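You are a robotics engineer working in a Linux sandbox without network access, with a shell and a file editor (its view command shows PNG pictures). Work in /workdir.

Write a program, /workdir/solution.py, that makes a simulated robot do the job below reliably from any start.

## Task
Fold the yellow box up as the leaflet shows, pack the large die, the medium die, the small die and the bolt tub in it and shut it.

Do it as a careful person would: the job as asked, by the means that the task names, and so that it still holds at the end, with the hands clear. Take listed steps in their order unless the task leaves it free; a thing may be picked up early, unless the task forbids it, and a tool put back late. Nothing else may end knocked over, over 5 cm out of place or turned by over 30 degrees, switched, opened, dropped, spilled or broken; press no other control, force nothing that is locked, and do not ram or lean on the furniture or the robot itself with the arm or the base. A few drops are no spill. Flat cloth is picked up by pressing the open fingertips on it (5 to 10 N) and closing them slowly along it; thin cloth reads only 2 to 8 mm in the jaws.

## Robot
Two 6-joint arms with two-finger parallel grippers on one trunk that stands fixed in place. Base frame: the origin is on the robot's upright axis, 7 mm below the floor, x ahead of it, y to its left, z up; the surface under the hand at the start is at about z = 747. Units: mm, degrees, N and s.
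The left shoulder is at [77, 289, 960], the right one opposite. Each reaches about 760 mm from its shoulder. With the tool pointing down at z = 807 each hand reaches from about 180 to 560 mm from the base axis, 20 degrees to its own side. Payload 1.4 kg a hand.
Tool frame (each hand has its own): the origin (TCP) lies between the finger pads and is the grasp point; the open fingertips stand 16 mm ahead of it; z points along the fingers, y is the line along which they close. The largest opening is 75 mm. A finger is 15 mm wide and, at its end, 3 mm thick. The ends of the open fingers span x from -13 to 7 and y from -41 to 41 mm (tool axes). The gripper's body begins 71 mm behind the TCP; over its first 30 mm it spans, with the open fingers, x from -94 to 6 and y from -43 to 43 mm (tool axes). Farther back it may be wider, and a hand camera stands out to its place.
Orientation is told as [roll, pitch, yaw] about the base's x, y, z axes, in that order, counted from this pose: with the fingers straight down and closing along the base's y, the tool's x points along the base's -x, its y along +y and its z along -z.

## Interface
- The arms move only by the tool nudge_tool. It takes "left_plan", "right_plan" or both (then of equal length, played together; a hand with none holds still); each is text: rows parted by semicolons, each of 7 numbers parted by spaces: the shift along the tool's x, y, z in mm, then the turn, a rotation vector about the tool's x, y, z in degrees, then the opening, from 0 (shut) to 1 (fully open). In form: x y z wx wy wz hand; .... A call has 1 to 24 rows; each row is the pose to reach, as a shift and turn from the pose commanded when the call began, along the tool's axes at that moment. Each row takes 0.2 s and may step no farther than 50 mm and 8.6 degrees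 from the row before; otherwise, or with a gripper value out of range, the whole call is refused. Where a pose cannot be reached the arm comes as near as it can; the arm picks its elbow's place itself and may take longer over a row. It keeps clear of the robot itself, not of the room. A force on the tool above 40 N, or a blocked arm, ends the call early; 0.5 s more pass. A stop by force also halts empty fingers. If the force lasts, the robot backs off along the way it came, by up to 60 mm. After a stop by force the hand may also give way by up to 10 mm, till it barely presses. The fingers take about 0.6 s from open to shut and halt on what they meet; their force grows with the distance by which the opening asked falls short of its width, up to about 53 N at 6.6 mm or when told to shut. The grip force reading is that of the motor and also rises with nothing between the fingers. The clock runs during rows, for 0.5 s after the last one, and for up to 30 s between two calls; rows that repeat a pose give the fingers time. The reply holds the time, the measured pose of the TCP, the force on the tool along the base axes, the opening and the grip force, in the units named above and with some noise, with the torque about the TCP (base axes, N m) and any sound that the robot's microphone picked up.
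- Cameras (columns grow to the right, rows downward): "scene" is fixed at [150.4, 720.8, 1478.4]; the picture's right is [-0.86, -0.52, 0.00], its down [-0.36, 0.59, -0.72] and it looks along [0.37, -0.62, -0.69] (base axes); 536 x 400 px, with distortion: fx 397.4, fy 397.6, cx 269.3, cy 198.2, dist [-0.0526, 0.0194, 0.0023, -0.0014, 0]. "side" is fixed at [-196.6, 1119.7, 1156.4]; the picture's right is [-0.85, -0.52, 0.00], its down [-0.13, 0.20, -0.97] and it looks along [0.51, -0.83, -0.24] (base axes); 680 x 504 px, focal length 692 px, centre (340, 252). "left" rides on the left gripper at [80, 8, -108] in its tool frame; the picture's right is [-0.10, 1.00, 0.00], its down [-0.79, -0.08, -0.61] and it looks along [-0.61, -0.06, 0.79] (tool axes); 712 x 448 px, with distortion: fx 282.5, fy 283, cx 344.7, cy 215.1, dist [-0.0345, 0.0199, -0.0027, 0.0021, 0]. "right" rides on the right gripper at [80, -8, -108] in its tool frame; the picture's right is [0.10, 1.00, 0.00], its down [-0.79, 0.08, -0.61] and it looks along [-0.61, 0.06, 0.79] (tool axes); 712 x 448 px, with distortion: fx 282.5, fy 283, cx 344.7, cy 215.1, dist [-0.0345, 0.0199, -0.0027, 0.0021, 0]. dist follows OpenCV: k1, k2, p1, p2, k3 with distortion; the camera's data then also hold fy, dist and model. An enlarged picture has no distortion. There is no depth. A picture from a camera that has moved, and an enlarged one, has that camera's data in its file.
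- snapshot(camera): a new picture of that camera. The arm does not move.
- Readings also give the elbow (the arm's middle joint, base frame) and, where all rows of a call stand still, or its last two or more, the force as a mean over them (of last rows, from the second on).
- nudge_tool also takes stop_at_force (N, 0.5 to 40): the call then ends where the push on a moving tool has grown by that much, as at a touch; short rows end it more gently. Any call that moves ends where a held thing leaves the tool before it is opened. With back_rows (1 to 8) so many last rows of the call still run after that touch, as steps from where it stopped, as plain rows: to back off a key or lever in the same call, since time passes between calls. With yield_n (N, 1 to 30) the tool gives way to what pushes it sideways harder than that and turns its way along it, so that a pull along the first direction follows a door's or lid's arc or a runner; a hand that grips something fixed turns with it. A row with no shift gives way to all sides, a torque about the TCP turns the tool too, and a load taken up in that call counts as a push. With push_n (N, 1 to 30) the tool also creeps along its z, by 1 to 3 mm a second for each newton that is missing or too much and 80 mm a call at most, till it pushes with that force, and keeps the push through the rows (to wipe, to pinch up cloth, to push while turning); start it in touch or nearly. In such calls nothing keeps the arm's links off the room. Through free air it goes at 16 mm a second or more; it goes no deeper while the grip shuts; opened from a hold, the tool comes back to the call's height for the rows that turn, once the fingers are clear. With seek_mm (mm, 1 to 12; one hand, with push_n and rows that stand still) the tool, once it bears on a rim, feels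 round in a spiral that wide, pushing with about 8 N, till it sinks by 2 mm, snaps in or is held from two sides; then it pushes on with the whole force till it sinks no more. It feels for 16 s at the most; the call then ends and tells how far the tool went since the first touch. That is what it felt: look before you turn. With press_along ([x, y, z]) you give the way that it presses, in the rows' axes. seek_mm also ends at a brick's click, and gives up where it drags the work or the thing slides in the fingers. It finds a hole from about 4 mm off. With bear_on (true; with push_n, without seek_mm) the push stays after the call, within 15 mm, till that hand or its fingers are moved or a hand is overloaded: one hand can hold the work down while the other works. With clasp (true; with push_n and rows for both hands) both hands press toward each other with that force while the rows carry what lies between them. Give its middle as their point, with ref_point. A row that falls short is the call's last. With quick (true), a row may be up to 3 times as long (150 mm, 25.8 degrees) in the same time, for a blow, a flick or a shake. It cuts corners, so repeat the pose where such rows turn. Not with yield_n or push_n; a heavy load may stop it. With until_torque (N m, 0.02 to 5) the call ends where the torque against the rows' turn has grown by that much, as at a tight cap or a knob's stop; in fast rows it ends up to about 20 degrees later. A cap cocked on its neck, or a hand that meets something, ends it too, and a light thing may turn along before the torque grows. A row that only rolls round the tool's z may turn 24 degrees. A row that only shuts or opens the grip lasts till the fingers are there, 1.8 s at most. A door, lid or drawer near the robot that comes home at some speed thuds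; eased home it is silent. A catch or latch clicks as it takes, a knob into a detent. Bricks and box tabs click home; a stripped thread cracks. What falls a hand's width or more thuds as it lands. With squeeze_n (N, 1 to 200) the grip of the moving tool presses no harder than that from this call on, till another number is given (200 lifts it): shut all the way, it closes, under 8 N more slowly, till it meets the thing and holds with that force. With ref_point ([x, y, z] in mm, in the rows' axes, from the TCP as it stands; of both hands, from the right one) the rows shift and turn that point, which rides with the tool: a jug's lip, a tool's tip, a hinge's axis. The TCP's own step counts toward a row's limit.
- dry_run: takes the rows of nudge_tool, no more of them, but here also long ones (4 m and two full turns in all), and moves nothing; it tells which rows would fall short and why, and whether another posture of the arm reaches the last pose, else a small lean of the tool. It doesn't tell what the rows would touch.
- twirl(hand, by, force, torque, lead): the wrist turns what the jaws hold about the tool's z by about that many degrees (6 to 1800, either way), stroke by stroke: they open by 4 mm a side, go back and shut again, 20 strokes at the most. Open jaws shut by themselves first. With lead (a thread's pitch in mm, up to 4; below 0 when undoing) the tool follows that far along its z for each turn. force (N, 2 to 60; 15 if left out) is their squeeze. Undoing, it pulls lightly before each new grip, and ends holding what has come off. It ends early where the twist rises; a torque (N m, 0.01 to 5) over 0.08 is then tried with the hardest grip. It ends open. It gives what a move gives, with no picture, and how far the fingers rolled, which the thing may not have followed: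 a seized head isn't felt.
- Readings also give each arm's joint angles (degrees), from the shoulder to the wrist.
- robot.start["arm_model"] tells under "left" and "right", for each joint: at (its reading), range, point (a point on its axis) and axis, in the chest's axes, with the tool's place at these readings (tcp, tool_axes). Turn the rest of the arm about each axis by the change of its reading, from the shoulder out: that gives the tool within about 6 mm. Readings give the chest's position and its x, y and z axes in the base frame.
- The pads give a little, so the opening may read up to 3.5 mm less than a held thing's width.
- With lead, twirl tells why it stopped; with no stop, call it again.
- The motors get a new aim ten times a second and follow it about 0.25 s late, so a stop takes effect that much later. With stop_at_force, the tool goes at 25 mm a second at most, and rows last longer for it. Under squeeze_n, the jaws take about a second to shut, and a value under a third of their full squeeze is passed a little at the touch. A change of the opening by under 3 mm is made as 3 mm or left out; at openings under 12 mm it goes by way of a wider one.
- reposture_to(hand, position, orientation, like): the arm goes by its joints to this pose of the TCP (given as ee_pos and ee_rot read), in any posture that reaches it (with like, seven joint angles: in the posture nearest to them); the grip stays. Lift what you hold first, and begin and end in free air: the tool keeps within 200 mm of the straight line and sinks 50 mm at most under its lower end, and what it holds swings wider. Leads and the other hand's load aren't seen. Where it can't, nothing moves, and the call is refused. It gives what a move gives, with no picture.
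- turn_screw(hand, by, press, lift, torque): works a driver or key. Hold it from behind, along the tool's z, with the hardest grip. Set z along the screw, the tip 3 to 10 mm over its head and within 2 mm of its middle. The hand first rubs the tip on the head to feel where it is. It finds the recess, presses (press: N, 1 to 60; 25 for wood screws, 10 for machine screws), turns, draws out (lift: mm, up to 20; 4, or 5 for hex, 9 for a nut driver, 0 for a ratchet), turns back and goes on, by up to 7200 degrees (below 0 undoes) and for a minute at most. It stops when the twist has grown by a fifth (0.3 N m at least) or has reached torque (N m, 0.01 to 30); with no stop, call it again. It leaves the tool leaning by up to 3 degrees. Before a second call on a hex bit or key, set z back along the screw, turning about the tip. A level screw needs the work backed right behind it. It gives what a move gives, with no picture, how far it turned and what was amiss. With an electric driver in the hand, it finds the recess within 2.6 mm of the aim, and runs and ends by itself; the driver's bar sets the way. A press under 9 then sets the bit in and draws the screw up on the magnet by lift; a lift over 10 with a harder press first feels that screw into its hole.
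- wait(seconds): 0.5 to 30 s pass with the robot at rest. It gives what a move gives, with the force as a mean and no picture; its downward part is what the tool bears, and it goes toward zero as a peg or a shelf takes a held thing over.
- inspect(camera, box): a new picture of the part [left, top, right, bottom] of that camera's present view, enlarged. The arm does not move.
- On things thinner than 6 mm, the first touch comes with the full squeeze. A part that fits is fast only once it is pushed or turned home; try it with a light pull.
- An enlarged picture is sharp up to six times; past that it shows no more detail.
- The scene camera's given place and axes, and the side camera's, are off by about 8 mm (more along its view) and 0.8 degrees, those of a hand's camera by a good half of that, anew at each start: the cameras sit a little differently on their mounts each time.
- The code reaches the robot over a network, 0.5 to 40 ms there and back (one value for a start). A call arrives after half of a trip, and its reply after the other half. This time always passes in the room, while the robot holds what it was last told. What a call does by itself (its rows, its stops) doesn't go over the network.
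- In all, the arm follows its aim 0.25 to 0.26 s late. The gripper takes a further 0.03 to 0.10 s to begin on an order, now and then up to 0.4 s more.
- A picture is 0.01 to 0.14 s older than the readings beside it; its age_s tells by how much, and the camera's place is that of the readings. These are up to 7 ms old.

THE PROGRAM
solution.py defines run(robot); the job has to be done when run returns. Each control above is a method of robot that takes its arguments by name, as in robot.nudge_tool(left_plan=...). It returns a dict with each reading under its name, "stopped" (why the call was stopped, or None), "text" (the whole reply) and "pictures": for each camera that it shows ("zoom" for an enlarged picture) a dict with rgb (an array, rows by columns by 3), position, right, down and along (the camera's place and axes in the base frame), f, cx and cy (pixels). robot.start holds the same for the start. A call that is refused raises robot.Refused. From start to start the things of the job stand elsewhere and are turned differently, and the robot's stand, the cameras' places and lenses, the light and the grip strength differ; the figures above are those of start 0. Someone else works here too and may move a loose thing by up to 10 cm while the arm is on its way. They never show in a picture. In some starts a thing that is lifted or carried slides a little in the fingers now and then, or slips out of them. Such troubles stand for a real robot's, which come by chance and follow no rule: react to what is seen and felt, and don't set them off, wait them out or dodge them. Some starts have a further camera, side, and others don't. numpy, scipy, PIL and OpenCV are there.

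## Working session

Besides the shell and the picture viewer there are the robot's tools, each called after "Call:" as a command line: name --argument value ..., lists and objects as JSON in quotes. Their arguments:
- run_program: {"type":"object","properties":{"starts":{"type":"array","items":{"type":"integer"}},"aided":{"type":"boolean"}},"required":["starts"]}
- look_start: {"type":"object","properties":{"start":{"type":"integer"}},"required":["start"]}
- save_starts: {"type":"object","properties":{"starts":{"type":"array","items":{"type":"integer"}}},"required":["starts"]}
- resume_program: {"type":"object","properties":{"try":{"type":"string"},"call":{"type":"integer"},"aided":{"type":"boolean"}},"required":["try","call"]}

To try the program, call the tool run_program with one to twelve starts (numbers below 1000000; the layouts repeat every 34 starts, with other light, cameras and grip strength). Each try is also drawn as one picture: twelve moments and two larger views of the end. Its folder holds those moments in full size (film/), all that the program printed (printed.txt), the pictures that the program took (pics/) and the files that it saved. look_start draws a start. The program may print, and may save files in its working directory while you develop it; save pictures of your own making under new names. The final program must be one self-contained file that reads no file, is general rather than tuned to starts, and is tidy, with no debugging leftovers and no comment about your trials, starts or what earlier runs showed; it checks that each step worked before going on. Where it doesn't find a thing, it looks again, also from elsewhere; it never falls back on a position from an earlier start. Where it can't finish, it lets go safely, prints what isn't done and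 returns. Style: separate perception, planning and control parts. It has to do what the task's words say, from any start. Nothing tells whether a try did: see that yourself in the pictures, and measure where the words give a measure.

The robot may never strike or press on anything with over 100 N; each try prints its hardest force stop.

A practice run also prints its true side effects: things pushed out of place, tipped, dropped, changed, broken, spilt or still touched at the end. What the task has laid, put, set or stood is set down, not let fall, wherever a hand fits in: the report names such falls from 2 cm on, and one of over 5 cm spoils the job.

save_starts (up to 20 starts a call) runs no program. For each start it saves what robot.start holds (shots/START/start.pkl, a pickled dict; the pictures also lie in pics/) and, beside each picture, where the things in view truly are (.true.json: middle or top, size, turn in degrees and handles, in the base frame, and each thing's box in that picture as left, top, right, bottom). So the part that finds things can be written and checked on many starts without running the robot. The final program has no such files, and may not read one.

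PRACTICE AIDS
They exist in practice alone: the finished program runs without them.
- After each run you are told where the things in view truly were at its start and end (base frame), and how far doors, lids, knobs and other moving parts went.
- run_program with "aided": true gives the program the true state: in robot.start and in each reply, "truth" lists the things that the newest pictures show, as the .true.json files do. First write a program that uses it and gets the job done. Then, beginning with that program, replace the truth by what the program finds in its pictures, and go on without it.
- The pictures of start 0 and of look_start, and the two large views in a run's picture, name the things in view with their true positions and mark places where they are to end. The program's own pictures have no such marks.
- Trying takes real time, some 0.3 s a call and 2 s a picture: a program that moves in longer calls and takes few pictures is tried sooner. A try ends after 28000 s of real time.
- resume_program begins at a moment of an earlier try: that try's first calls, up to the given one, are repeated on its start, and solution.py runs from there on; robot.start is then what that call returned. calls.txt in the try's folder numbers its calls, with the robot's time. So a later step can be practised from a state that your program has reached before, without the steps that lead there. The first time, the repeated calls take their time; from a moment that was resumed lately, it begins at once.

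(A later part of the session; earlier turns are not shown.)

View /workdir/tmp/m.png

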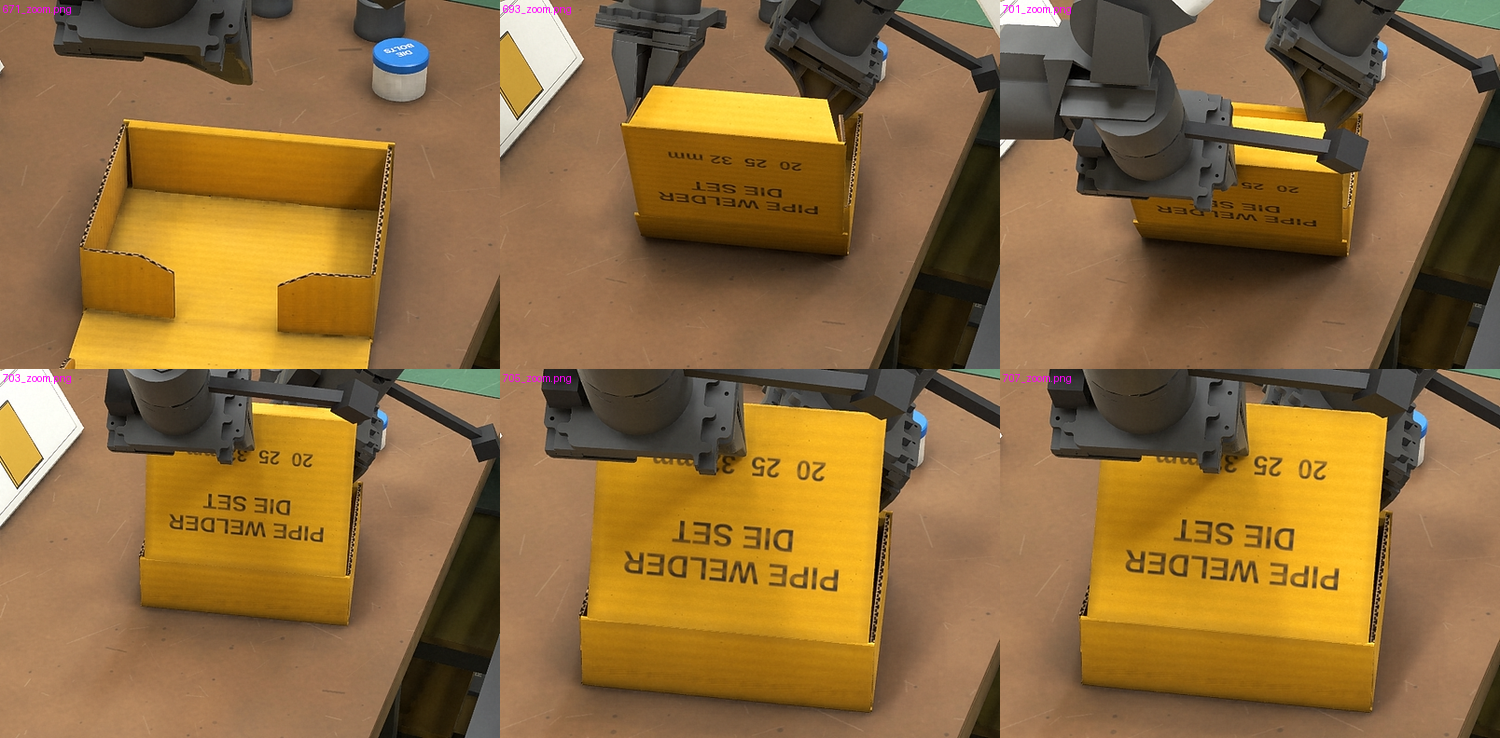

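```bash
cd /workdir && ls && ls src tmp runs | head -150
```

```text
pics
runs
shots
solution.py
src
start0
tmp
runs:
003_start0
004_start0
005_start0
006_start10
007_start10
008_start10
009_start10
010_start10
011_start10
012_start10
013_start10
014_start10
015_start10
016_start10
017_start10
018_start10
019_start10
020_start10
021_start10
022_start10
023_start10
024_start10
025_start10
026_start10
027_start10
028_start10
029_start10
030_start10
031_start10
032_start10
033_start10
034_start10
035_start10
036_start10
037_start10
038_start10
039_start10
040_start10
041_start10
042_start10
043_start10
044_start10
045_start10
046_start10
047_start10
048_start10
049_start10
050_start10
051_start10
052_start10
053_start10
054_start10
055_start10
056_start10
057_start10
058_start10
059_start10
060_start10
061_start10
062_start10
063_start10
064_start10
065_start10
066_start10
067_start10
068_start10
069_start10
070_start10
071_start10
072_start10
073_start10
074_start10
075_start10
076_start10
077_start10
078_start10
079_start10
080_start10
081_start10
082_start10
083_start10
084_start10
085_start10

src:
ORDER
blank.py
calib.py
cam.py
ctl.py
kin.py
percept.py
shape.py

tmp:
a1.py
a10.py
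a11.py
a12.py
a13.py
a2.py
a3.py
a4.py
a5.py
a6.py
a7.py
a8.py
a9.py
all.png
b1.py
b2.py
b3.py
b4.py
b5.py
ba.pkl
build.py
c1.py
c2.py
dev.py
e1.py
e10.py
e11.py
e12.py
e13.py
e14.py
e15.py
e16.py
e17.py
e2.py
e3.py
e4.py
e5.py
e6.py
e7.py
e8.py
e9.py
f1.py
g0.png
g1.png
g10.png
g2.png
g3.png
g4.png
g5.png
g6.png
g7.png
g8.png
g9.png
last.sh
```

```bash
cd /workdir && cat src/kin.py src/cam.py src/blank.py
```

```text
import numpy as np
from scipy.spatial.transform import Rotation

TOOL_DOWN = np.diag([-1.0, 1.0, -1.0])
JOINTS = [0, 1, 3, 4, 5, 6]


def rot(axis, degrees):
    """Rotation matrix about an axis ('x', 'y', 'z' or a vector)."""
    a = np.eye(3)["xyz".index(axis)] if isinstance(axis, str) else np.asarray(axis, float) / np.linalg.norm(axis)
    k = np.array([[0, -a[2], a[1]], [a[2], 0, -a[0]], [-a[1], a[0], 0]])
    t = np.radians(degrees)
    return np.eye(3) + np.sin(t) * k + (1 - np.cos(t)) * k @ k


def rotvec(R):
    return Rotation.from_matrix(R).as_rotvec()


def from_rotvec(v):
    return Rotation.from_rotvec(v).as_matrix()


def pose(R=np.eye(3), p=(0, 0, 0)):
    T = np.eye(4)
    T[:3, :3], T[:3, 3] = R, p
    return T


def inv(T):
    return pose(T[:3, :3].T, -T[:3, :3].T @ T[:3, 3])


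def apply(T, points):
    return np.asarray(points, float) @ T[:3, :3].T + T[:3, 3]


def blend(A, B, s):
    R = A[:3, :3] @ from_rotvec(s * rotvec(A[:3, :3].T @ B[:3, :3]))
    return pose(R, (1 - s) * A[:3, 3] + s * B[:3, 3])


def gap(A, B):
    """Distance (mm) and angle (degrees) between two poses."""
    return np.linalg.norm(A[:3, 3] - B[:3, 3]), np.degrees(np.linalg.norm(rotvec(A[:3, :3].T @ B[:3, :3])))


def read_pose(reply, hand):
    R = Rotation.from_euler("xyz", reply[hand + "_ee_rot"], degrees=True).as_matrix() @ TOOL_DOWN
    return pose(R, reply[hand + "_ee_pos"])


def sind(degrees):
    return np.sin(np.radians(degrees))


def cosd(degrees):
    return np.cos(np.radians(degrees))


def angle_about(axis, a, b):
    """The turn (degrees) about an axis that takes direction a to b."""
    return np.degrees(np.arctan2(np.cross(a, b) @ axis, (a * b).sum(-1) - (a @ axis) * (b @ axis)))


def turned(R, v):
    return (R @ np.asarray(v)[..., None])[..., 0]


class Chain:
    """Kinematics of one arm in the base frame; angles in degrees. Takes single poses or stacks of them."""

    def __init__(self, start, hand):
        m = start["arm_model"][hand]
        chest = pose(np.array(start["chest axes"], float).T, start["chest position"])
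        self.home = np.array(m["at"], float)[JOINTS]
        self.low, self.high = np.array(m["range"], float)[JOINTS].T
        self.points = apply(chest, np.array(m["point"])[JOINTS])
        axes = np.array(m["axis"], float)[JOINTS] @ chest[:3, :3].T
        self.axes = axes / np.linalg.norm(axes, axis=1)[:, None]
        self.tool = chest @ pose(Rotation.from_matrix(np.array(m["tool_axes"]).T).as_matrix(), m["tcp"])
        self.cross = np.array([[[0, -a[2], a[1]], [a[2], 0, -a[0]], [-a[1], a[0], 0]] for a in self.axes])
        self.cross2 = self.cross @ self.cross
        self.wrist = self.points[5] + self.axes[5] * ((self.points[4] - self.points[5]) @ self.axes[5])

    def turn(self, joint, degrees):
        t = np.radians(degrees)[..., None, None]
        return np.eye(3) + np.sin(t) * self.cross[joint] + (1 - np.cos(t)) * self.cross2[joint]

    def frames(self, q):
        """What carries each link from its place at the start to its place at q."""
        R = self.turn(slice(None), np.asarray(q) - self.home)
        steps = np.tile(np.eye(4), R.shape[:-2] + (1, 1))
        steps[..., :3, :3] = R
        steps[..., :3, 3] = self.points - turned(R, self.points)
        steps = np.moveaxis(steps, -3, 0)
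        for i in range(1, 6):
            steps[i] = steps[i - 1] @ steps[i]
        return steps

    def fk(self, q):
        return self.frames(q)[-1] @ self.tool

    def fk_jacobian(self, q):
        """Tool pose, and its change (mm, radians) per radian of each joint."""
        F = self.frames(q)
        T = F[-1] @ self.tool
        w = turned(F[:, :3, :3], self.axes)
        p = turned(F[:, :3, :3], self.points) + F[:, :3, 3]
        return T, np.vstack([np.cross(w, T[:3, 3] - p).T, w.T])

    def ik(self, T):
        """Joint angles for a tool pose, in closed form; they lie outside their ranges where it is out of reach."""
        a, p = self.axes, self.points
        G = T @ inv(self.tool)
        wrist = turned(G[..., :3, :3], self.wrist) + G[..., :3, 3] - p[0]
        swing = angle_about(a[0], self.wrist - p[0], wrist)
        back = self.turn(0, -swing)
        R, wrist = back @ G[..., :3, :3], turned(back, wrist) + p[0]
        along, rest = turned(R, a[5]), angle_about(a[4], a[1], a[5])
        swivel = np.sign(rest) * np.degrees(np.arccos(np.clip(along @ a[1], -1, 1))) - rest
        pitch = angle_about(a[1], turned(self.turn(4, swivel), a[5]), along)
        roll = angle_about(a[5], a[4], turned(self.turn(4, -swivel) @ self.turn(1, -pitch) @ R, a[4]))
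        plane = a[0] + 1j * np.cross(a[1], a[0])
        upper, fore = (p[2] - p[1]) @ plane, (p[3] - p[2]) @ plane
        span = (wrist - p[1]) @ plane - (self.wrist - p[3]) @ plane * np.exp(1j * np.radians(pitch))
        bend = np.arccos(np.clip((abs(span) ** 2 - abs(upper) ** 2 - abs(fore) ** 2) / (2 * abs(upper * fore)), -1, 1))
        elbow = np.sign(np.angle(fore / upper)) * bend - np.angle(fore / upper)
        shoulder, elbow = np.degrees([np.angle(span / (upper + fore * np.exp(1j * elbow))), elbow])
        q = self.home + np.stack([swing, shoulder, elbow, pitch - shoulder - elbow, swivel, roll], -1)
        return (q + 180) % 360 - 180
import cv2


class View:
    """One picture with its lens and the camera's pose (x right, y down, z along)."""

    def __init__(self, picture):
        self.rgb = np.ascontiguousarray(picture["rgb"])
        self.height, self.width = self.rgb.shape[:2]
        self.f = np.array([picture["f"], picture.get("fy", picture["f"])], float)
        self.centre = np.array([picture["cx"], picture["cy"]], float) - 0.5
        self.dist = np.array(picture.get("dist", np.zeros(5)), float)
        axes = np.array([picture["right"], picture["down"], picture["along"]], float).T
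        self.pose = pose(Rotation.from_matrix(axes).as_matrix(), picture["position"])

    def distort(self, xy):
        k1, k2, p1, p2, k3 = self.dist
        x, y = xy[..., 0], xy[..., 1]
        r2 = np.minimum(x * x + y * y, 4.0)
        k = 1 + r2 * (k1 + r2 * (k2 + r2 * k3))
        return np.stack([x * k + 2 * p1 * x * y + p2 * (r2 + 2 * x * x),
                         y * k + p1 * (r2 + 2 * y * y) + 2 * p2 * x * y], -1)

    def project(self, points, at=None):
        """Pixels of base-frame points; far outside the picture for those behind the camera."""
        p = apply(inv(self.pose if at is None else at), points)
        z = p[..., 2:]
        return np.where(z > 5, self.distort(p[..., :2] / np.maximum(z, 5)) * self.f + self.centre, -1e4)

    def rays(self, pixels):
        seen = (np.asarray(pixels, float) - self.centre) / self.f
        xy = seen.copy()
        for _ in range(12):
            xy += seen - self.distort(xy)
        d = np.concatenate([xy, np.ones_like(xy[..., :1])], -1) @ self.pose[:3, :3].T
        return d / np.linalg.norm(d, axis=-1, keepdims=True)

    def on_level(self, pixels, z):
        d = self.rays(pixels)
        return self.pose[:3, 3] + d * ((z - self.pose[2, 3]) / np.minimum(d[..., 2:], -1e-3))

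    def inside(self, pixels, margin=0):
        return ((pixels >= margin) & (pixels <= np.array([self.width, self.height]) - 1 - margin)).all(-1)


def sample(image, pixels):
    """Bilinear values of an image at an array of pixels."""
    p = np.asarray(pixels, np.float32).reshape(-1, 2)
    pad = -len(p) % 1000
    p = np.concatenate([p, np.zeros((pad, 2), np.float32)]).reshape(-1, 1000, 2)
    out = cv2.remap(image, p, None, cv2.INTER_LINEAR, borderMode=cv2.BORDER_REPLICATE)
    out = out.reshape((-1,) + image.shape[2:])
    return out[:len(out) - pad].reshape(np.shape(pixels)[:-1] + image.shape[2:])
CARD = 3.0


def mirrored(half):
    return half + [(-x, y) for x, y in reversed(half)]


def blank_panels():
    """name -> (parent, point on the crease, axis that folds it up, outline), all in the flat blank."""
    panels = {
        "floor": (None, (0, 0), (1, 0), mirrored([(86.5, -71.5), (86.5, 71.5)])),
        "front": ("floor", (0, -71.5), (-1, 0), mirrored([(88, -119.6), (88, -71.5)])),
        "top": ("front", (0, -119.6), (-1, 0), mirrored([(84, -126.4), (84, -119.6)])),
        "inner": ("top", (0, -126.4), (-1, 0), mirrored([(29.5, -172.7), (32, -175.6), (62.5, -175.6), (65, -172.7),
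                                                          (81.1, -172.7), (84, -126.4)])),
        "back": ("floor", (0, 71.5), (1, 0), mirrored([(86.5, 71.5), (86.5, 119.6)])),
        "lid": ("back", (0, 119.6), (1, 0), mirrored([(82.8, 119.6), (82.8, 252.7)])),
        "flap": ("lid", (0, 252.7), (1, 0), mirrored([(77.7, 252.7), (65.6, 292.7)])),
    }
    one_side = {
        "side": ("floor", (86.5, 0), (0, -1), [(86.5, -68.1), (134.7, -68.1), (134.7, 68.1), (86.5, 68.1)]),
        "front_ear": ("side", (0, -68.1), (-1, 0), [(89.5, -128.3), (122.8, -128.3), (132.8, -108.2), (132.8, -68.1),
                                                    (89.5, -68.1)]),
        "back_ear": ("side", (0, 68.1), (1, 0), [(89.5, 68.1), (132.8, 68.1), (132.8, 103.9), (122.7, 123.9),
                                                 (89.5, 123.9)]),
        "wing": ("lid", (82, 0), (0, -1), [(82, 125.5), (90.1, 127.7), (99.2, 133.8), (110.2, 147.3), (122.1, 169.7),
                                           (122.1, 230.8), (82, 246.4)]),
    }
    for label, s in (("near_", -1), ("far_", 1)):
        for name, (parent, (x, y), (ax, ay), outline) in one_side.items():
            panels[label + name] = (label + parent if parent == "side" else parent, (s * x, y), (ax, s * ay),
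                                    [(s * a, b) for a, b in outline][::s])
    return panels


PANELS = blank_panels()
SLOTS = [[(a, -67.3), (a, -62.8), (b, -62.8), (b, -67.3)] for a, b in ((29, 66), (-66, -29))]


def panel_poses(folds):
    """For each panel, what carries its points from the flat blank to where they are at these fold angles."""
    poses = {}
    for name, (parent, point, axis, _) in PANELS.items():
        R, p = rot([*axis, 0], folds.get(name, 0.0)), np.array([*point, CARD / 2])
        poses[name] = (poses[parent] if parent else np.eye(4)) @ pose(R, p - R @ p)
    return poses


def cut_edges(step=3.0):
    """Points along the cut edges of the flat blank: their panel, place and outward normal."""
    outlines = {name: np.array(panel[3], np.float32) for name, panel in PANELS.items()}
    names, points, normals = [], [], []
    for name, outline in list(outlines.items()) + [("floor", np.array(s, np.float32)) for s in SLOTS]:
        for a, b in zip(outline, np.roll(outline, -1, 0)):
            length = np.linalg.norm(b - a)
            d = (b - a) / length
            n = np.array([d[1], -d[0]])
            for t in np.arange(2, length - 1.9, step) if length > 7 else []:
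                p = a + d * t
                beyond = tuple(float(v) for v in p + 0.7 * n)
                if all(cv2.pointPolygonTest(o, beyond, False) < 0 for o in outlines.values()):
                    names.append(name), points.append([*p, CARD]), normals.append([*n, 0])
    return np.array(names), np.array(points), np.array(normals)


EDGE_PANEL, EDGE_POINT, EDGE_NORMAL = cut_edges()
```

```bash
cd /workdir && cat src/percept.py src/shape.py src/ctl.py src/calib.py
```

```text
def yellow_mask(rgb):
    hsv = cv2.cvtColor(cv2.GaussianBlur(rgb, (3, 3), 0), cv2.COLOR_RGB2HSV)
    return (hsv[..., 0] >= 13) & (hsv[..., 0] <= 34) & (hsv[..., 1] > 135) & (hsv[..., 2] > 125)


def yellowness(rgb):
    a = rgb.astype(np.float32)
    return np.minimum(a[..., 0], 1.25 * a[..., 1]) - a[..., 2]


def level_pose(x, y, z, yaw):
    return pose(rot("z", yaw), (x, y, z))


def yaw_of(T):
    return np.degrees(np.arctan2(T[1, 0], T[0, 0]))


def nudged(x):
    """Pose of a small turn (degrees) and shift (mm)."""
    return pose(from_rotvec(np.radians(x[:3])), x[3:6])


def search_blank(view, z, yaws=np.arange(-180, 180, 3.0), cell=4.0):
    """Coarse pose of the flat blank on the level z, and the share of it that shows yellow."""
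    xs, ys = np.arange(-100, 1100, cell), np.arange(-550, 850, cell)
    grid = np.stack([*np.meshgrid(xs, ys), np.full((len(ys), len(xs)), z)], -1)
    pixels = view.project(grid)
    seen = sample(yellow_mask(view.rgb).astype(np.float32), pixels) * view.inside(pixels)
    seen = seen.astype(np.float32)
    radius = int(330 / cell)
    best = (-1e9, None)
    for yaw in yaws:
        shape = np.zeros((2 * radius + 1,) * 2, np.uint8)
        for panel in PANELS.values():
            corners = np.array(panel[3]) @ rot("z", yaw)[:2, :2].T / cell + radius
            cv2.fillPoly(shape, [np.round(corners * 16).astype(np.int32)], 1, shift=4)
        halo = cv2.dilate(shape, np.ones((9, 9), np.uint8))
        kernel = (2.0 * shape - halo).astype(np.float32) / shape.sum()
        score = cv2.filter2D(seen, -1, kernel, borderType=cv2.BORDER_CONSTANT)
        row, col = np.unravel_index(score.argmax(), score.shape)
        if score[row, col] > best[0]:
            best = (score[row, col], level_pose(xs[col], ys[row], z, yaw))
    return best[1], best[0]


def match_outline(view, image, camera, points, normals, reach):
    """For points on a rim, the nearest pixels where yellow ends, the rim's normal in the picture, and which were found."""
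    u = view.project(points, camera)
    along = view.project(points + 0.5 * np.cross([0, 0, 1], normals), camera) - u
    across = np.c_[along[:, 1], -along[:, 0]] / (np.linalg.norm(along, axis=1)[:, None] + 1e-9)
    across *= np.sign((across * (view.project(points + 0.5 * normals, camera) - u)).sum(1))[:, None]
    steps = np.arange(-reach - 2, reach + 2.01, 0.5)
    profile = sample(image, u[:, None] + across[:, None] * steps[None, :, None])
    drop = profile[:, :-4] - profile[:, 4:]
    k, rows = drop[:, 1:-1].argmax(1) + 1, np.arange(len(u))
    a, b, c = drop[rows, k - 1], drop[rows, k], drop[rows, k + 1]
    offset = steps[2:-2][k] + 0.5 * np.clip(0.5 * (a - c) / np.minimum(a - 2 * b + c, -1e-6), -1, 1)
    found = u + across * offset[:, None]
    strong = b > 0.18 * np.percentile(image, 97)
    return found, across, view.inside(found, 4) & strong & (k > 1) & (k < drop.shape[1] - 2)


def solve_robust(residual, x, scale, prior, rounds=4):
    """Gauss-Newton with Cauchy weights; prior is the weight that draws each unknown to zero."""
    x = np.array(x, float)
    for _ in range(rounds):
        r = residual(x)
        J = np.array([(residual(x + 0.02 * e) - r) / 0.02 for e in np.eye(len(x))]).T
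        w = 1 / (1 + (r / scale) ** 2)
        H = (J.T * w) @ J + np.diag(prior ** 2)
        x -= np.linalg.solve(H, (J.T * w) @ r + prior ** 2 * x)
    return x, H


def fit_camera_to_blank(view, camera, reaches=(30, 20, 12, 6, 3, 2), hidden=None, use=None):
    """Refines the camera's pose in the box frame on the flat blank's outline. Gives pose, inlier count, information."""
    image = yellowness(view.rgb)
    use = np.ones(len(EDGE_POINT), bool) if use is None else use
    points, normals = EDGE_POINT[use], EDGE_NORMAL[use]
    for reach in reaches:
        found, across, ok = match_outline(view, image, camera, points, normals, reach)
        if hidden is not None:
            ok &= sample(hidden, found) < 0.5
        if ok.sum() < 20:
            return camera, 0, np.zeros((6, 6))

        def residual(x):
            return ((view.project(points[ok], camera @ nudged(x)) - found[ok]) * across[ok]).sum(1)
        x, H = solve_robust(residual, np.zeros(6), reach / 6, np.array([2, 2, 2, 0.4, 0.4, 0.4]) * reach / 30)
        inliers = int((np.abs(residual(x)) < 0.6).sum())
        camera = camera @ nudged(x)
    return camera, inliers, H


def find_fingertips(view):
    """Pixels of the two open fingertips in a hand camera's enlarged picture, or None."""
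    value = cv2.GaussianBlur(view.rgb.max(2).astype(np.float32), (0, 0), 0.8)
    low, high = np.percentile(value, [4, 80])
    if high < 1.8 * low + 15:
        return None
    _, labels = cv2.connectedComponents((value < 0.55 * low + 0.45 * high).astype(np.uint8))
    tips = []
    for column in (0.1, 0.92):
        label = labels[-3, int(column * view.width)]
        if label == 0:
            return None
        rows, cols = np.nonzero(labels == label)
        top = rows <= rows.min() + 3
        tips.append((cols[top].mean(), rows.min() - 0.5))
    return np.array(tips)
from scipy.spatial import cKDTree

TRUNK_FRONT, TRUNK_TOP = 183.0, 858.0
FINGER_SECTIONS = ((14.5, -6, 3), (3, -15, 4.5), (-9, -26, 6.5), (-23, -43, 12), (-37, -64, 18), (-52, -90, 24))


def hand_balls(opening, hand):
    """The gripper as balls (x, y, z, radius) in the tool frame."""
    fingers = [(x, s * (opening + thick) / 2, z, thick / 2) for s in (-1, 1) for z, back, thick in FINGER_SECTIONS
               for x in np.linspace(6 - thick / 2, back + thick / 2, 2 + int(-back / 20))]
    body = [(x, y, -72, 13) for x in (-83, -58, -32, -6) for y in (-28, 0, 28)]
    motor = [(-43, 0, z, 28) for z in (-100, -125, -150, -175)]
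    camera = [(80, 8 if hand == "left" else -8, -120, 17)] + [(x, 0, -125, 8) for x in (0, 25, 50)]
    return np.array(fingers + body + motor + camera, float)


def arm_balls(arm, q, opening, T=None):
    """Centres and radii of the balls of gripper, wrist and forearm, by the motor angles; T is the true tool pose."""
    chain = arm.chain
    F = chain.frames(q)
    elbow, wrist, swivel = (turned(F[i][..., :3, :3], chain.points[i]) + F[i][..., :3, 3] for i in (2, 3, 4))
    hand = hand_balls(opening, arm.hand)
    T = (F[-1] @ chain.tool if T is None else T)[..., None, :, :]
    links = [swivel, (swivel + wrist) / 2, wrist] + [wrist + (elbow - wrist) * s for s in np.linspace(0.15, 1, 7)]
    centres = np.concatenate([turned(T[..., :3, :3], hand[:, :3]) + T[..., :3, 3], np.stack(links, -2)], -2)
    return centres, np.r_[hand[:, 3], 47, 44, 55, [45] * 7]


def trunk_clearance(balls):
    centres, radii = balls
    return (np.maximum(centres[..., 0] - TRUNK_FRONT, centres[..., 2] - TRUNK_TOP) - radii).min(-1)


def clearance(balls, others):
    """Least gap between each posture's balls and one set of other balls."""
    (a, ra), (b, rb) = balls, others
    squared = (a * a).sum(-1)[..., None] - 2 * a @ b.T + (b * b).sum(-1)
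    return ((np.sqrt(np.abs(squared)) - rb).min(-1) - ra).min(-1)


def panel_points(step=5.0):
    """Points that cover each panel of the flat blank."""
    points = {}
    for name, (_, _, _, outline) in PANELS.items():
        outline = np.array(outline, np.float32)
        xs, ys = (np.linspace(a, b, int((b - a) / step) + 2) for a, b in zip(outline.min(0), outline.max(0)))
        points[name] = np.array([(x, y, CARD / 2) for x in xs for y in ys
                                 if cv2.pointPolygonTest(outline, (float(x), float(y)), True) > -1])
    return points


PANEL_POINTS = panel_points()


def box_points(B, folds, without=()):
    poses = panel_poses(folds)
    return np.vstack([apply(B @ poses[name], points) for name, points in PANEL_POINTS.items() if name not in without])


def all_attitudes():
    """Tool orientations, upright or tilted up to 40 degrees any way, and their tilts."""
    tilts = [(0, 0)] + [(tilt, way) for tilt in (10, 20, 30, 40) for way in range(0, 360, 30)]
    R = [rot([-sind(way), cosd(way), 0], tilt) @ rot("z", heading) @ TOOL_DOWN
         for tilt, way in tilts for heading in range(0, 360, 15)]
    return np.array(R), np.repeat([tilt for tilt, _ in tilts], 24)


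ATTITUDES, TILTS = all_attitudes()


def poses_of(R, tips, tip=(0, 0, 16)):
    """Stacks of tool poses from orientations and places of the fingertips."""
    p = np.asarray(tips) - turned(R, tip)
    T = np.tile(np.eye(4), p.shape[:-1] + (1, 1))
    T[..., :3, :3], T[..., :3, 3] = R, p
    return T


def choose(arm, paths, opening, cost, obstacles, other=None, margin=8.0):
    """Of several paths (a stack of tool poses each), the best that is in reach and clear: its index and cost."""
    q = arm.angles(paths)
    cost = cost + (np.maximum(14 - arm.slack(q).min(1), 0) / 6) ** 4
    cost += (np.maximum(60 - q[..., 2].min(1), 0) / 20) ** 2
    order = np.argsort(cost)[:400]
    centres, radii = arm_balls(arm, q[order], opening, paths[order])
    gaps = (cKDTree(obstacles).query(centres, distance_upper_bound=80)[0] - radii).min((1, 2))
    cost = cost[order] + 8 * (np.maximum(margin - gaps, 0) / margin) ** 2
    balls = arm_balls(arm, q[order], opening)
    cost += (np.maximum(24 - trunk_clearance(balls).min(1), 0) / 10) ** 4
    if other is not None:
        cost += (np.maximum(60 - clearance(balls, other).min(1), 0) / 20) ** 4
    return order[cost.argmin()], cost.min()
import re

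FRICTION_LAG = np.array([0.42, 1.45, 0.9, 1.35, 0.95, 1.05])
STIFFNESS = np.array([75.0, 75.0, 75.0, 13.0, 13.0, 10.0])
WRIST_DELAY = np.array([0, 0, 0, 0.45, 0.45, 0.45])
TIP = np.array([0.0, 0.0, 16.0])
JAWS = 75.0


class Unreachable(Exception):
    pass


class Step:
    """A waypoint: tool pose, jaw width (None keeps it), and the force (N) and torque (N m) that the fingertips exert."""

    def __init__(self, T, width=None, force=(0, 0, 0), torque=(0, 0, 0), speed=None, at=TIP):
        torque = torque + np.cross(T[:3, :3] @ (at - TIP) / 1000, force)
        self.T, self.width, self.load, self.speed = T, width, np.r_[force, torque].astype(float), speed


class Arm:
    """One arm: its calibration, where it is, and where it has been told to be."""

    def __init__(self, start, hand):
        self.hand = hand
        self.chain = Chain(start, hand)
        self.chain.low[2] = 21.0
        self.offset = np.zeros(6)
        self.base, self.flange = np.eye(4), np.eye(4)
        self.mount = self.stated_mount = inv(read_pose(start, hand)) @ View(start["pictures"][hand]).pose
        self.lag, self.bias, self.lead = FRICTION_LAG.copy(), np.zeros(6), np.zeros(6)
        self.grip, self.load = 1.0, np.zeros(6)
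        self.read(start)
        self.q_aim, self.q_cmd, self.anchored = self.q.copy(), None, False

    def read(self, reply):
        self.q = self.chain.ik(read_pose(reply, self.hand))
        self.opening = reply[self.hand + "_opening"]

    def pose_at(self, q):
        return self.base @ self.chain.fk(q + self.offset) @ self.flange

    @property
    def pose(self):
        return self.pose_at(self.q)

    @property
    def aim(self):
        return self.pose_at(self.q_aim)

    def angles(self, T):
        """Motor angles for true tool poses."""
        return self.chain.ik(inv(self.base) @ T @ inv(self.flange)) - self.offset

    def slack(self, q):
        """Degrees left to the nearest joint limit."""
        return np.minimum(q - self.chain.low, self.chain.high - q).min(-1)

    def solve(self, T, q=None, margin=2.5):
        """Motor angles within the limits for a true tool pose, and by how much they miss it."""
        q = np.clip(self.angles(T), self.chain.low + margin, self.chain.high - margin)
        distance, angle = gap(self.pose_at(q), T)
        return q, distance + 3 * angle

    def give(self, q, load):
        """How far (degrees) the soft joints give way under a load at the fingertips."""
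        T, J = self.chain.fk_jacobian(q)
        torque = load[3:] + np.cross(T[:3, :3] @ TIP / 1000, load[:3])
        return np.degrees((J[:3].T @ load[:3] / 1000 + J[3:].T @ torque) / STIFFNESS)

    def command(self, q, load, ahead):
        """The motor command that, friction and load allowed for, takes the arm on to q."""
        self.lead = np.clip(self.lead + (q - self.q_aim) / 0.15, -1, 1)
        self.q_aim, self.load = q, load
        q = q + ahead + self.bias + self.lag * self.lead + self.give(q, load)
        return np.clip(q, self.chain.low + 0.3, self.chain.high - 0.3)


class Rig:
    """Both arms, moved together along paths of true tool poses."""

    def __init__(self, robot):
        self.robot = robot
        self.left, self.right = self.arms = Arm(robot.start, "left"), Arm(robot.start, "right")
        self.sounds = []

    def take(self, reply):
        for arm in self.arms:
            arm.read(reply)
        self.reply = reply
        return reply

    def anchor(self, arm, q=None):
        """Commands an absolute pose, so that the command is known exactly."""
        q = arm.q if q is None else q
        T = arm.chain.fk(q)
        angles = Rotation.from_matrix(T[:3, :3] @ TOOL_DOWN).as_euler("xyz", degrees=True)
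        self.take(self.robot.reposture_to(hand=arm.hand, position=[float(v) for v in T[:3, 3]],
                                          orientation=[float(v) for v in angles]))
        arm.q_cmd, arm.q_aim, arm.lead, arm.anchored = q.copy(), arm.q.copy(), np.zeros(6), True

    def send(self, rows, **options):
        """Plays rows of (motor command, opening) for each arm. The jaws' slip alarm is passed over."""
        rows = {arm: list(steps) for arm, steps in rows.items()}
        while any(rows.values()):
            origins = {arm: arm.chain.fk(arm.q_cmd) for arm in rows}
            plans, played = {arm: [] for arm in rows}, []
            previous = {arm: arm.q_cmd for arm in rows}
            for k in range(len(next(iter(rows.values())))):
                gaps = [gap(arm.chain.fk(previous[arm]), arm.chain.fk(steps[k][0])) for arm, steps in rows.items()]
                parts = int(max(max(d / 45, a / 8) for d, a in gaps)) + 1
                if len(played) + parts > 24:
                    break
                played += [k] * parts
                for arm, steps in rows.items():
                    for i in range(1, parts + 1):
                        D = inv(origins[arm]) @ arm.chain.fk(previous[arm] + (steps[k][0] - previous[arm]) * i / parts)
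                        numbers = [*D[:3, 3], *np.degrees(rotvec(D[:3, :3])), steps[k][1]]
                        plans[arm].append(" ".join("%.3f" % v for v in numbers))
                    previous[arm] = steps[k][0]
            reply = self.take(self.robot.nudge_tool(**{arm.hand + "_plan": ";".join(p) for arm, p in plans.items()}, **options))
            short = [k + ": " + str(v) for k, v in reply.items() if "out of reach" in k]
            stopped = reply["stopped"] or ""
            row = re.search(r"row (\d+)", stopped)
            last = played[min(int(row.group(1)), len(played)) - 1] if row else played[-1]
            for arm, steps in rows.items():
                arm.q_cmd, arm.grip = steps[last]
                if stopped or short:
                    arm.q_cmd, arm.anchored = arm.q.copy(), False
            if short or (stopped and "left the tool" not in stopped):
                for arm in rows:
                    arm.q_aim, arm.load = arm.q.copy(), np.zeros(6)
                raise Unreachable(stopped + str(short))
            rows = {arm: steps[last + (not stopped):] for arm, steps in rows.items()}
        return True

    def go(self, paths, speed=100.0, **options):
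        """Moves each arm through its waypoints; the arms reach waypoints of the same number together."""
        paths = {arm: [s if isinstance(s, Step) else Step(s) for s in (path if isinstance(path, list) else [path])]
                 for arm, path in paths.items()}
        targets = {arm: [] for arm in paths}
        last = {arm: (arm.aim, arm.q_aim, arm.grip, arm.load) for arm in paths}
        for k in range(max(map(len, paths.values()))):
            goals = {arm: path[min(k, len(path) - 1)] for arm, path in paths.items()}
            gaps = [(*gap(last[arm][0], goal.T), np.linalg.norm((goal.load - last[arm][3])[:3])) for arm, goal in goals.items()]
            pace = min(goal.speed or speed for goal in goals.values())
            swing = max(np.abs(arm.solve(goal.T)[0] - last[arm][1])[:4].max() for arm, goal in goals.items())
            count = int(np.ceil(max(max(d / min(0.2 * pace, 32), max(a, swing) / min(0.06 * pace, 6.5), f / 4, 0.1) for d, a, f in gaps)))
            for arm, goal in goals.items():
                T, q, grip, load = last[arm]
                new_grip = grip if goal.width is None else float(np.clip(goal.width / JAWS, 0, 1))
                for s in np.arange(1, count + 1) / count:
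                    q, miss = arm.solve(blend(T, goal.T, s), q)
                    if miss > 6:
                        raise Unreachable(f"{arm.hand} hand misses {goal.T[:3, 3].round()} by {miss:.0f} at {q.round()}")
                    targets[arm].append((q, grip + s * (new_grip - grip), load + s * (goal.load - load)))
                last[arm] = (goal.T, q, new_grip, goal.load)
        return self.play(targets, **options)

    def play(self, targets, **options):
        """Plays rows of (motor angles, opening, load), with the sluggish wrist joints led a little."""
        rows = {}
        for arm, steps in targets.items():
            steps = steps + steps[-1:]
            angles = np.array([arm.q_aim] + [step[0] for step in steps + steps[-1:]])
            ahead = (angles[2:] - angles[:-2]) / 2 * WRIST_DELAY
            rows[arm] = [(arm.command(q, load, lead), grip) for (q, grip, load), lead in zip(steps, ahead)]
        return self.send(rows, **options)

    def settle(self, *arms, tolerance=1.2, rounds=4):
        """Corrects what friction has left between the arms' aims and their readings."""
        for _ in range(rounds):
            rows = {}
            for arm in arms:
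                distance, angle = gap(arm.pose @ pose(p=TIP), arm.aim @ pose(p=TIP))
                if distance > tolerance or angle > 0.8 * tolerance:
                    error = arm.q_aim - arm.q
                    lead = np.where(np.abs(error) > [0.08, 0.1, 0.12, 0.2, 0.2, 0.4], np.sign(error), 0)
                    pull = (arm.q_cmd - arm.q) * lead
                    step = 0.75 * error * np.abs(lead) + lead * np.maximum(0.72 * arm.lag - pull, 0)
                    arm.lead = np.where(lead == 0, arm.lead, lead)
                    rows[arm] = [(np.clip(arm.q_cmd + step, arm.chain.low + 0.3, arm.chain.high - 0.3), arm.grip)] * 2
            if not rows:
                return
            self.send(rows)

    def set_grip(self, grips, **options):
        self.send({arm: [(arm.q_cmd, grip)] for arm, grip in grips.items()}, **options)

    def look(self, arm):
        """The hand camera's view, with the camera where the calibration puts it."""
        view = View(self.robot.snapshot(camera=arm.hand)["pictures"][arm.hand])
        arm.q = arm.chain.ik(view.pose @ inv(arm.stated_mount))
        view.pose = arm.pose @ arm.mount
        return view
FINGERTIP_MARKS = np.array([[5.3, -38.7, 15.5], [5.3, 38.7, 15.5]])


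def calibrate_mount(rig, arm):
    """Finds where the hand camera sits, from where it sees the open fingertips."""
    view = View(rig.robot.inspect(camera=arm.hand, box=[230, 140, 460, 285])["pictures"]["zoom"])
    tips = find_fingertips(view)
    if tips is None:
        return False
    marks = FINGERTIP_MARKS + np.outer([-1, 1], [0, (arm.opening - 75) / 2, 0])

    def residual(x):
        return (view.project(marks, pose(p=x) @ arm.mount) - tips).ravel()
    shift, _ = solve_robust(residual, np.zeros(3), 50.0, np.full(3, 0.1))
    print(arm.hand, "mount", shift.round(1), residual(shift).round(1))
    if np.abs(residual(shift)).max() > 5 or np.linalg.norm(shift) > 14:
        return False
    arm.mount = pose(p=shift) @ arm.mount
    return True


def calibrate_arms(sightings, box):
    """Fits the arms' joint offsets and the box's pose to sightings (arm, motor angles, camera in the box frame)."""
    arms = list(dict.fromkeys(s[0] for s in sightings))
    spread = np.r_[[50, 50, 50, 10], np.tile([0.8, 1, 1, 2.5, 2.5, 2.5, 3, 3, 3, 0.4, 0.4, 0.4, 1.5, 1.5, 1.5], len(arms))]

    def unpack(x):
        B = level_pose(*(box[:3, 3] + x[:3]), yaw_of(box) + x[3])
        return B, {arm: (v[:6], pose(p=v[6:9]), nudged(v[9:])) for arm, v in zip(arms, x[4:].reshape(len(arms), -1))}

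    def residual(x):
        B, models = unpack(x)
        out = []
        for arm, q, camera in sightings:
            offset, base, flange = models[arm]
            D = inv(B @ camera @ inv(arm.mount)) @ base @ arm.chain.fk(q + offset) @ flange
            out.append(np.r_[D[:3, 3] / 1.5, np.degrees(rotvec(D[:3, :3])) / 0.35])
        return np.concatenate(out)
    x, _ = solve_robust(residual, np.zeros(len(spread)), 100.0, 1 / spread, 2)
    x, _ = solve_robust(residual, x, 2.0, 1 / spread, 3)
    B, models = unpack(x)
    for arm in arms:
        arm.offset, arm.base, arm.flange = models[arm]
    return B, residual(x).reshape(-1, 6)
```

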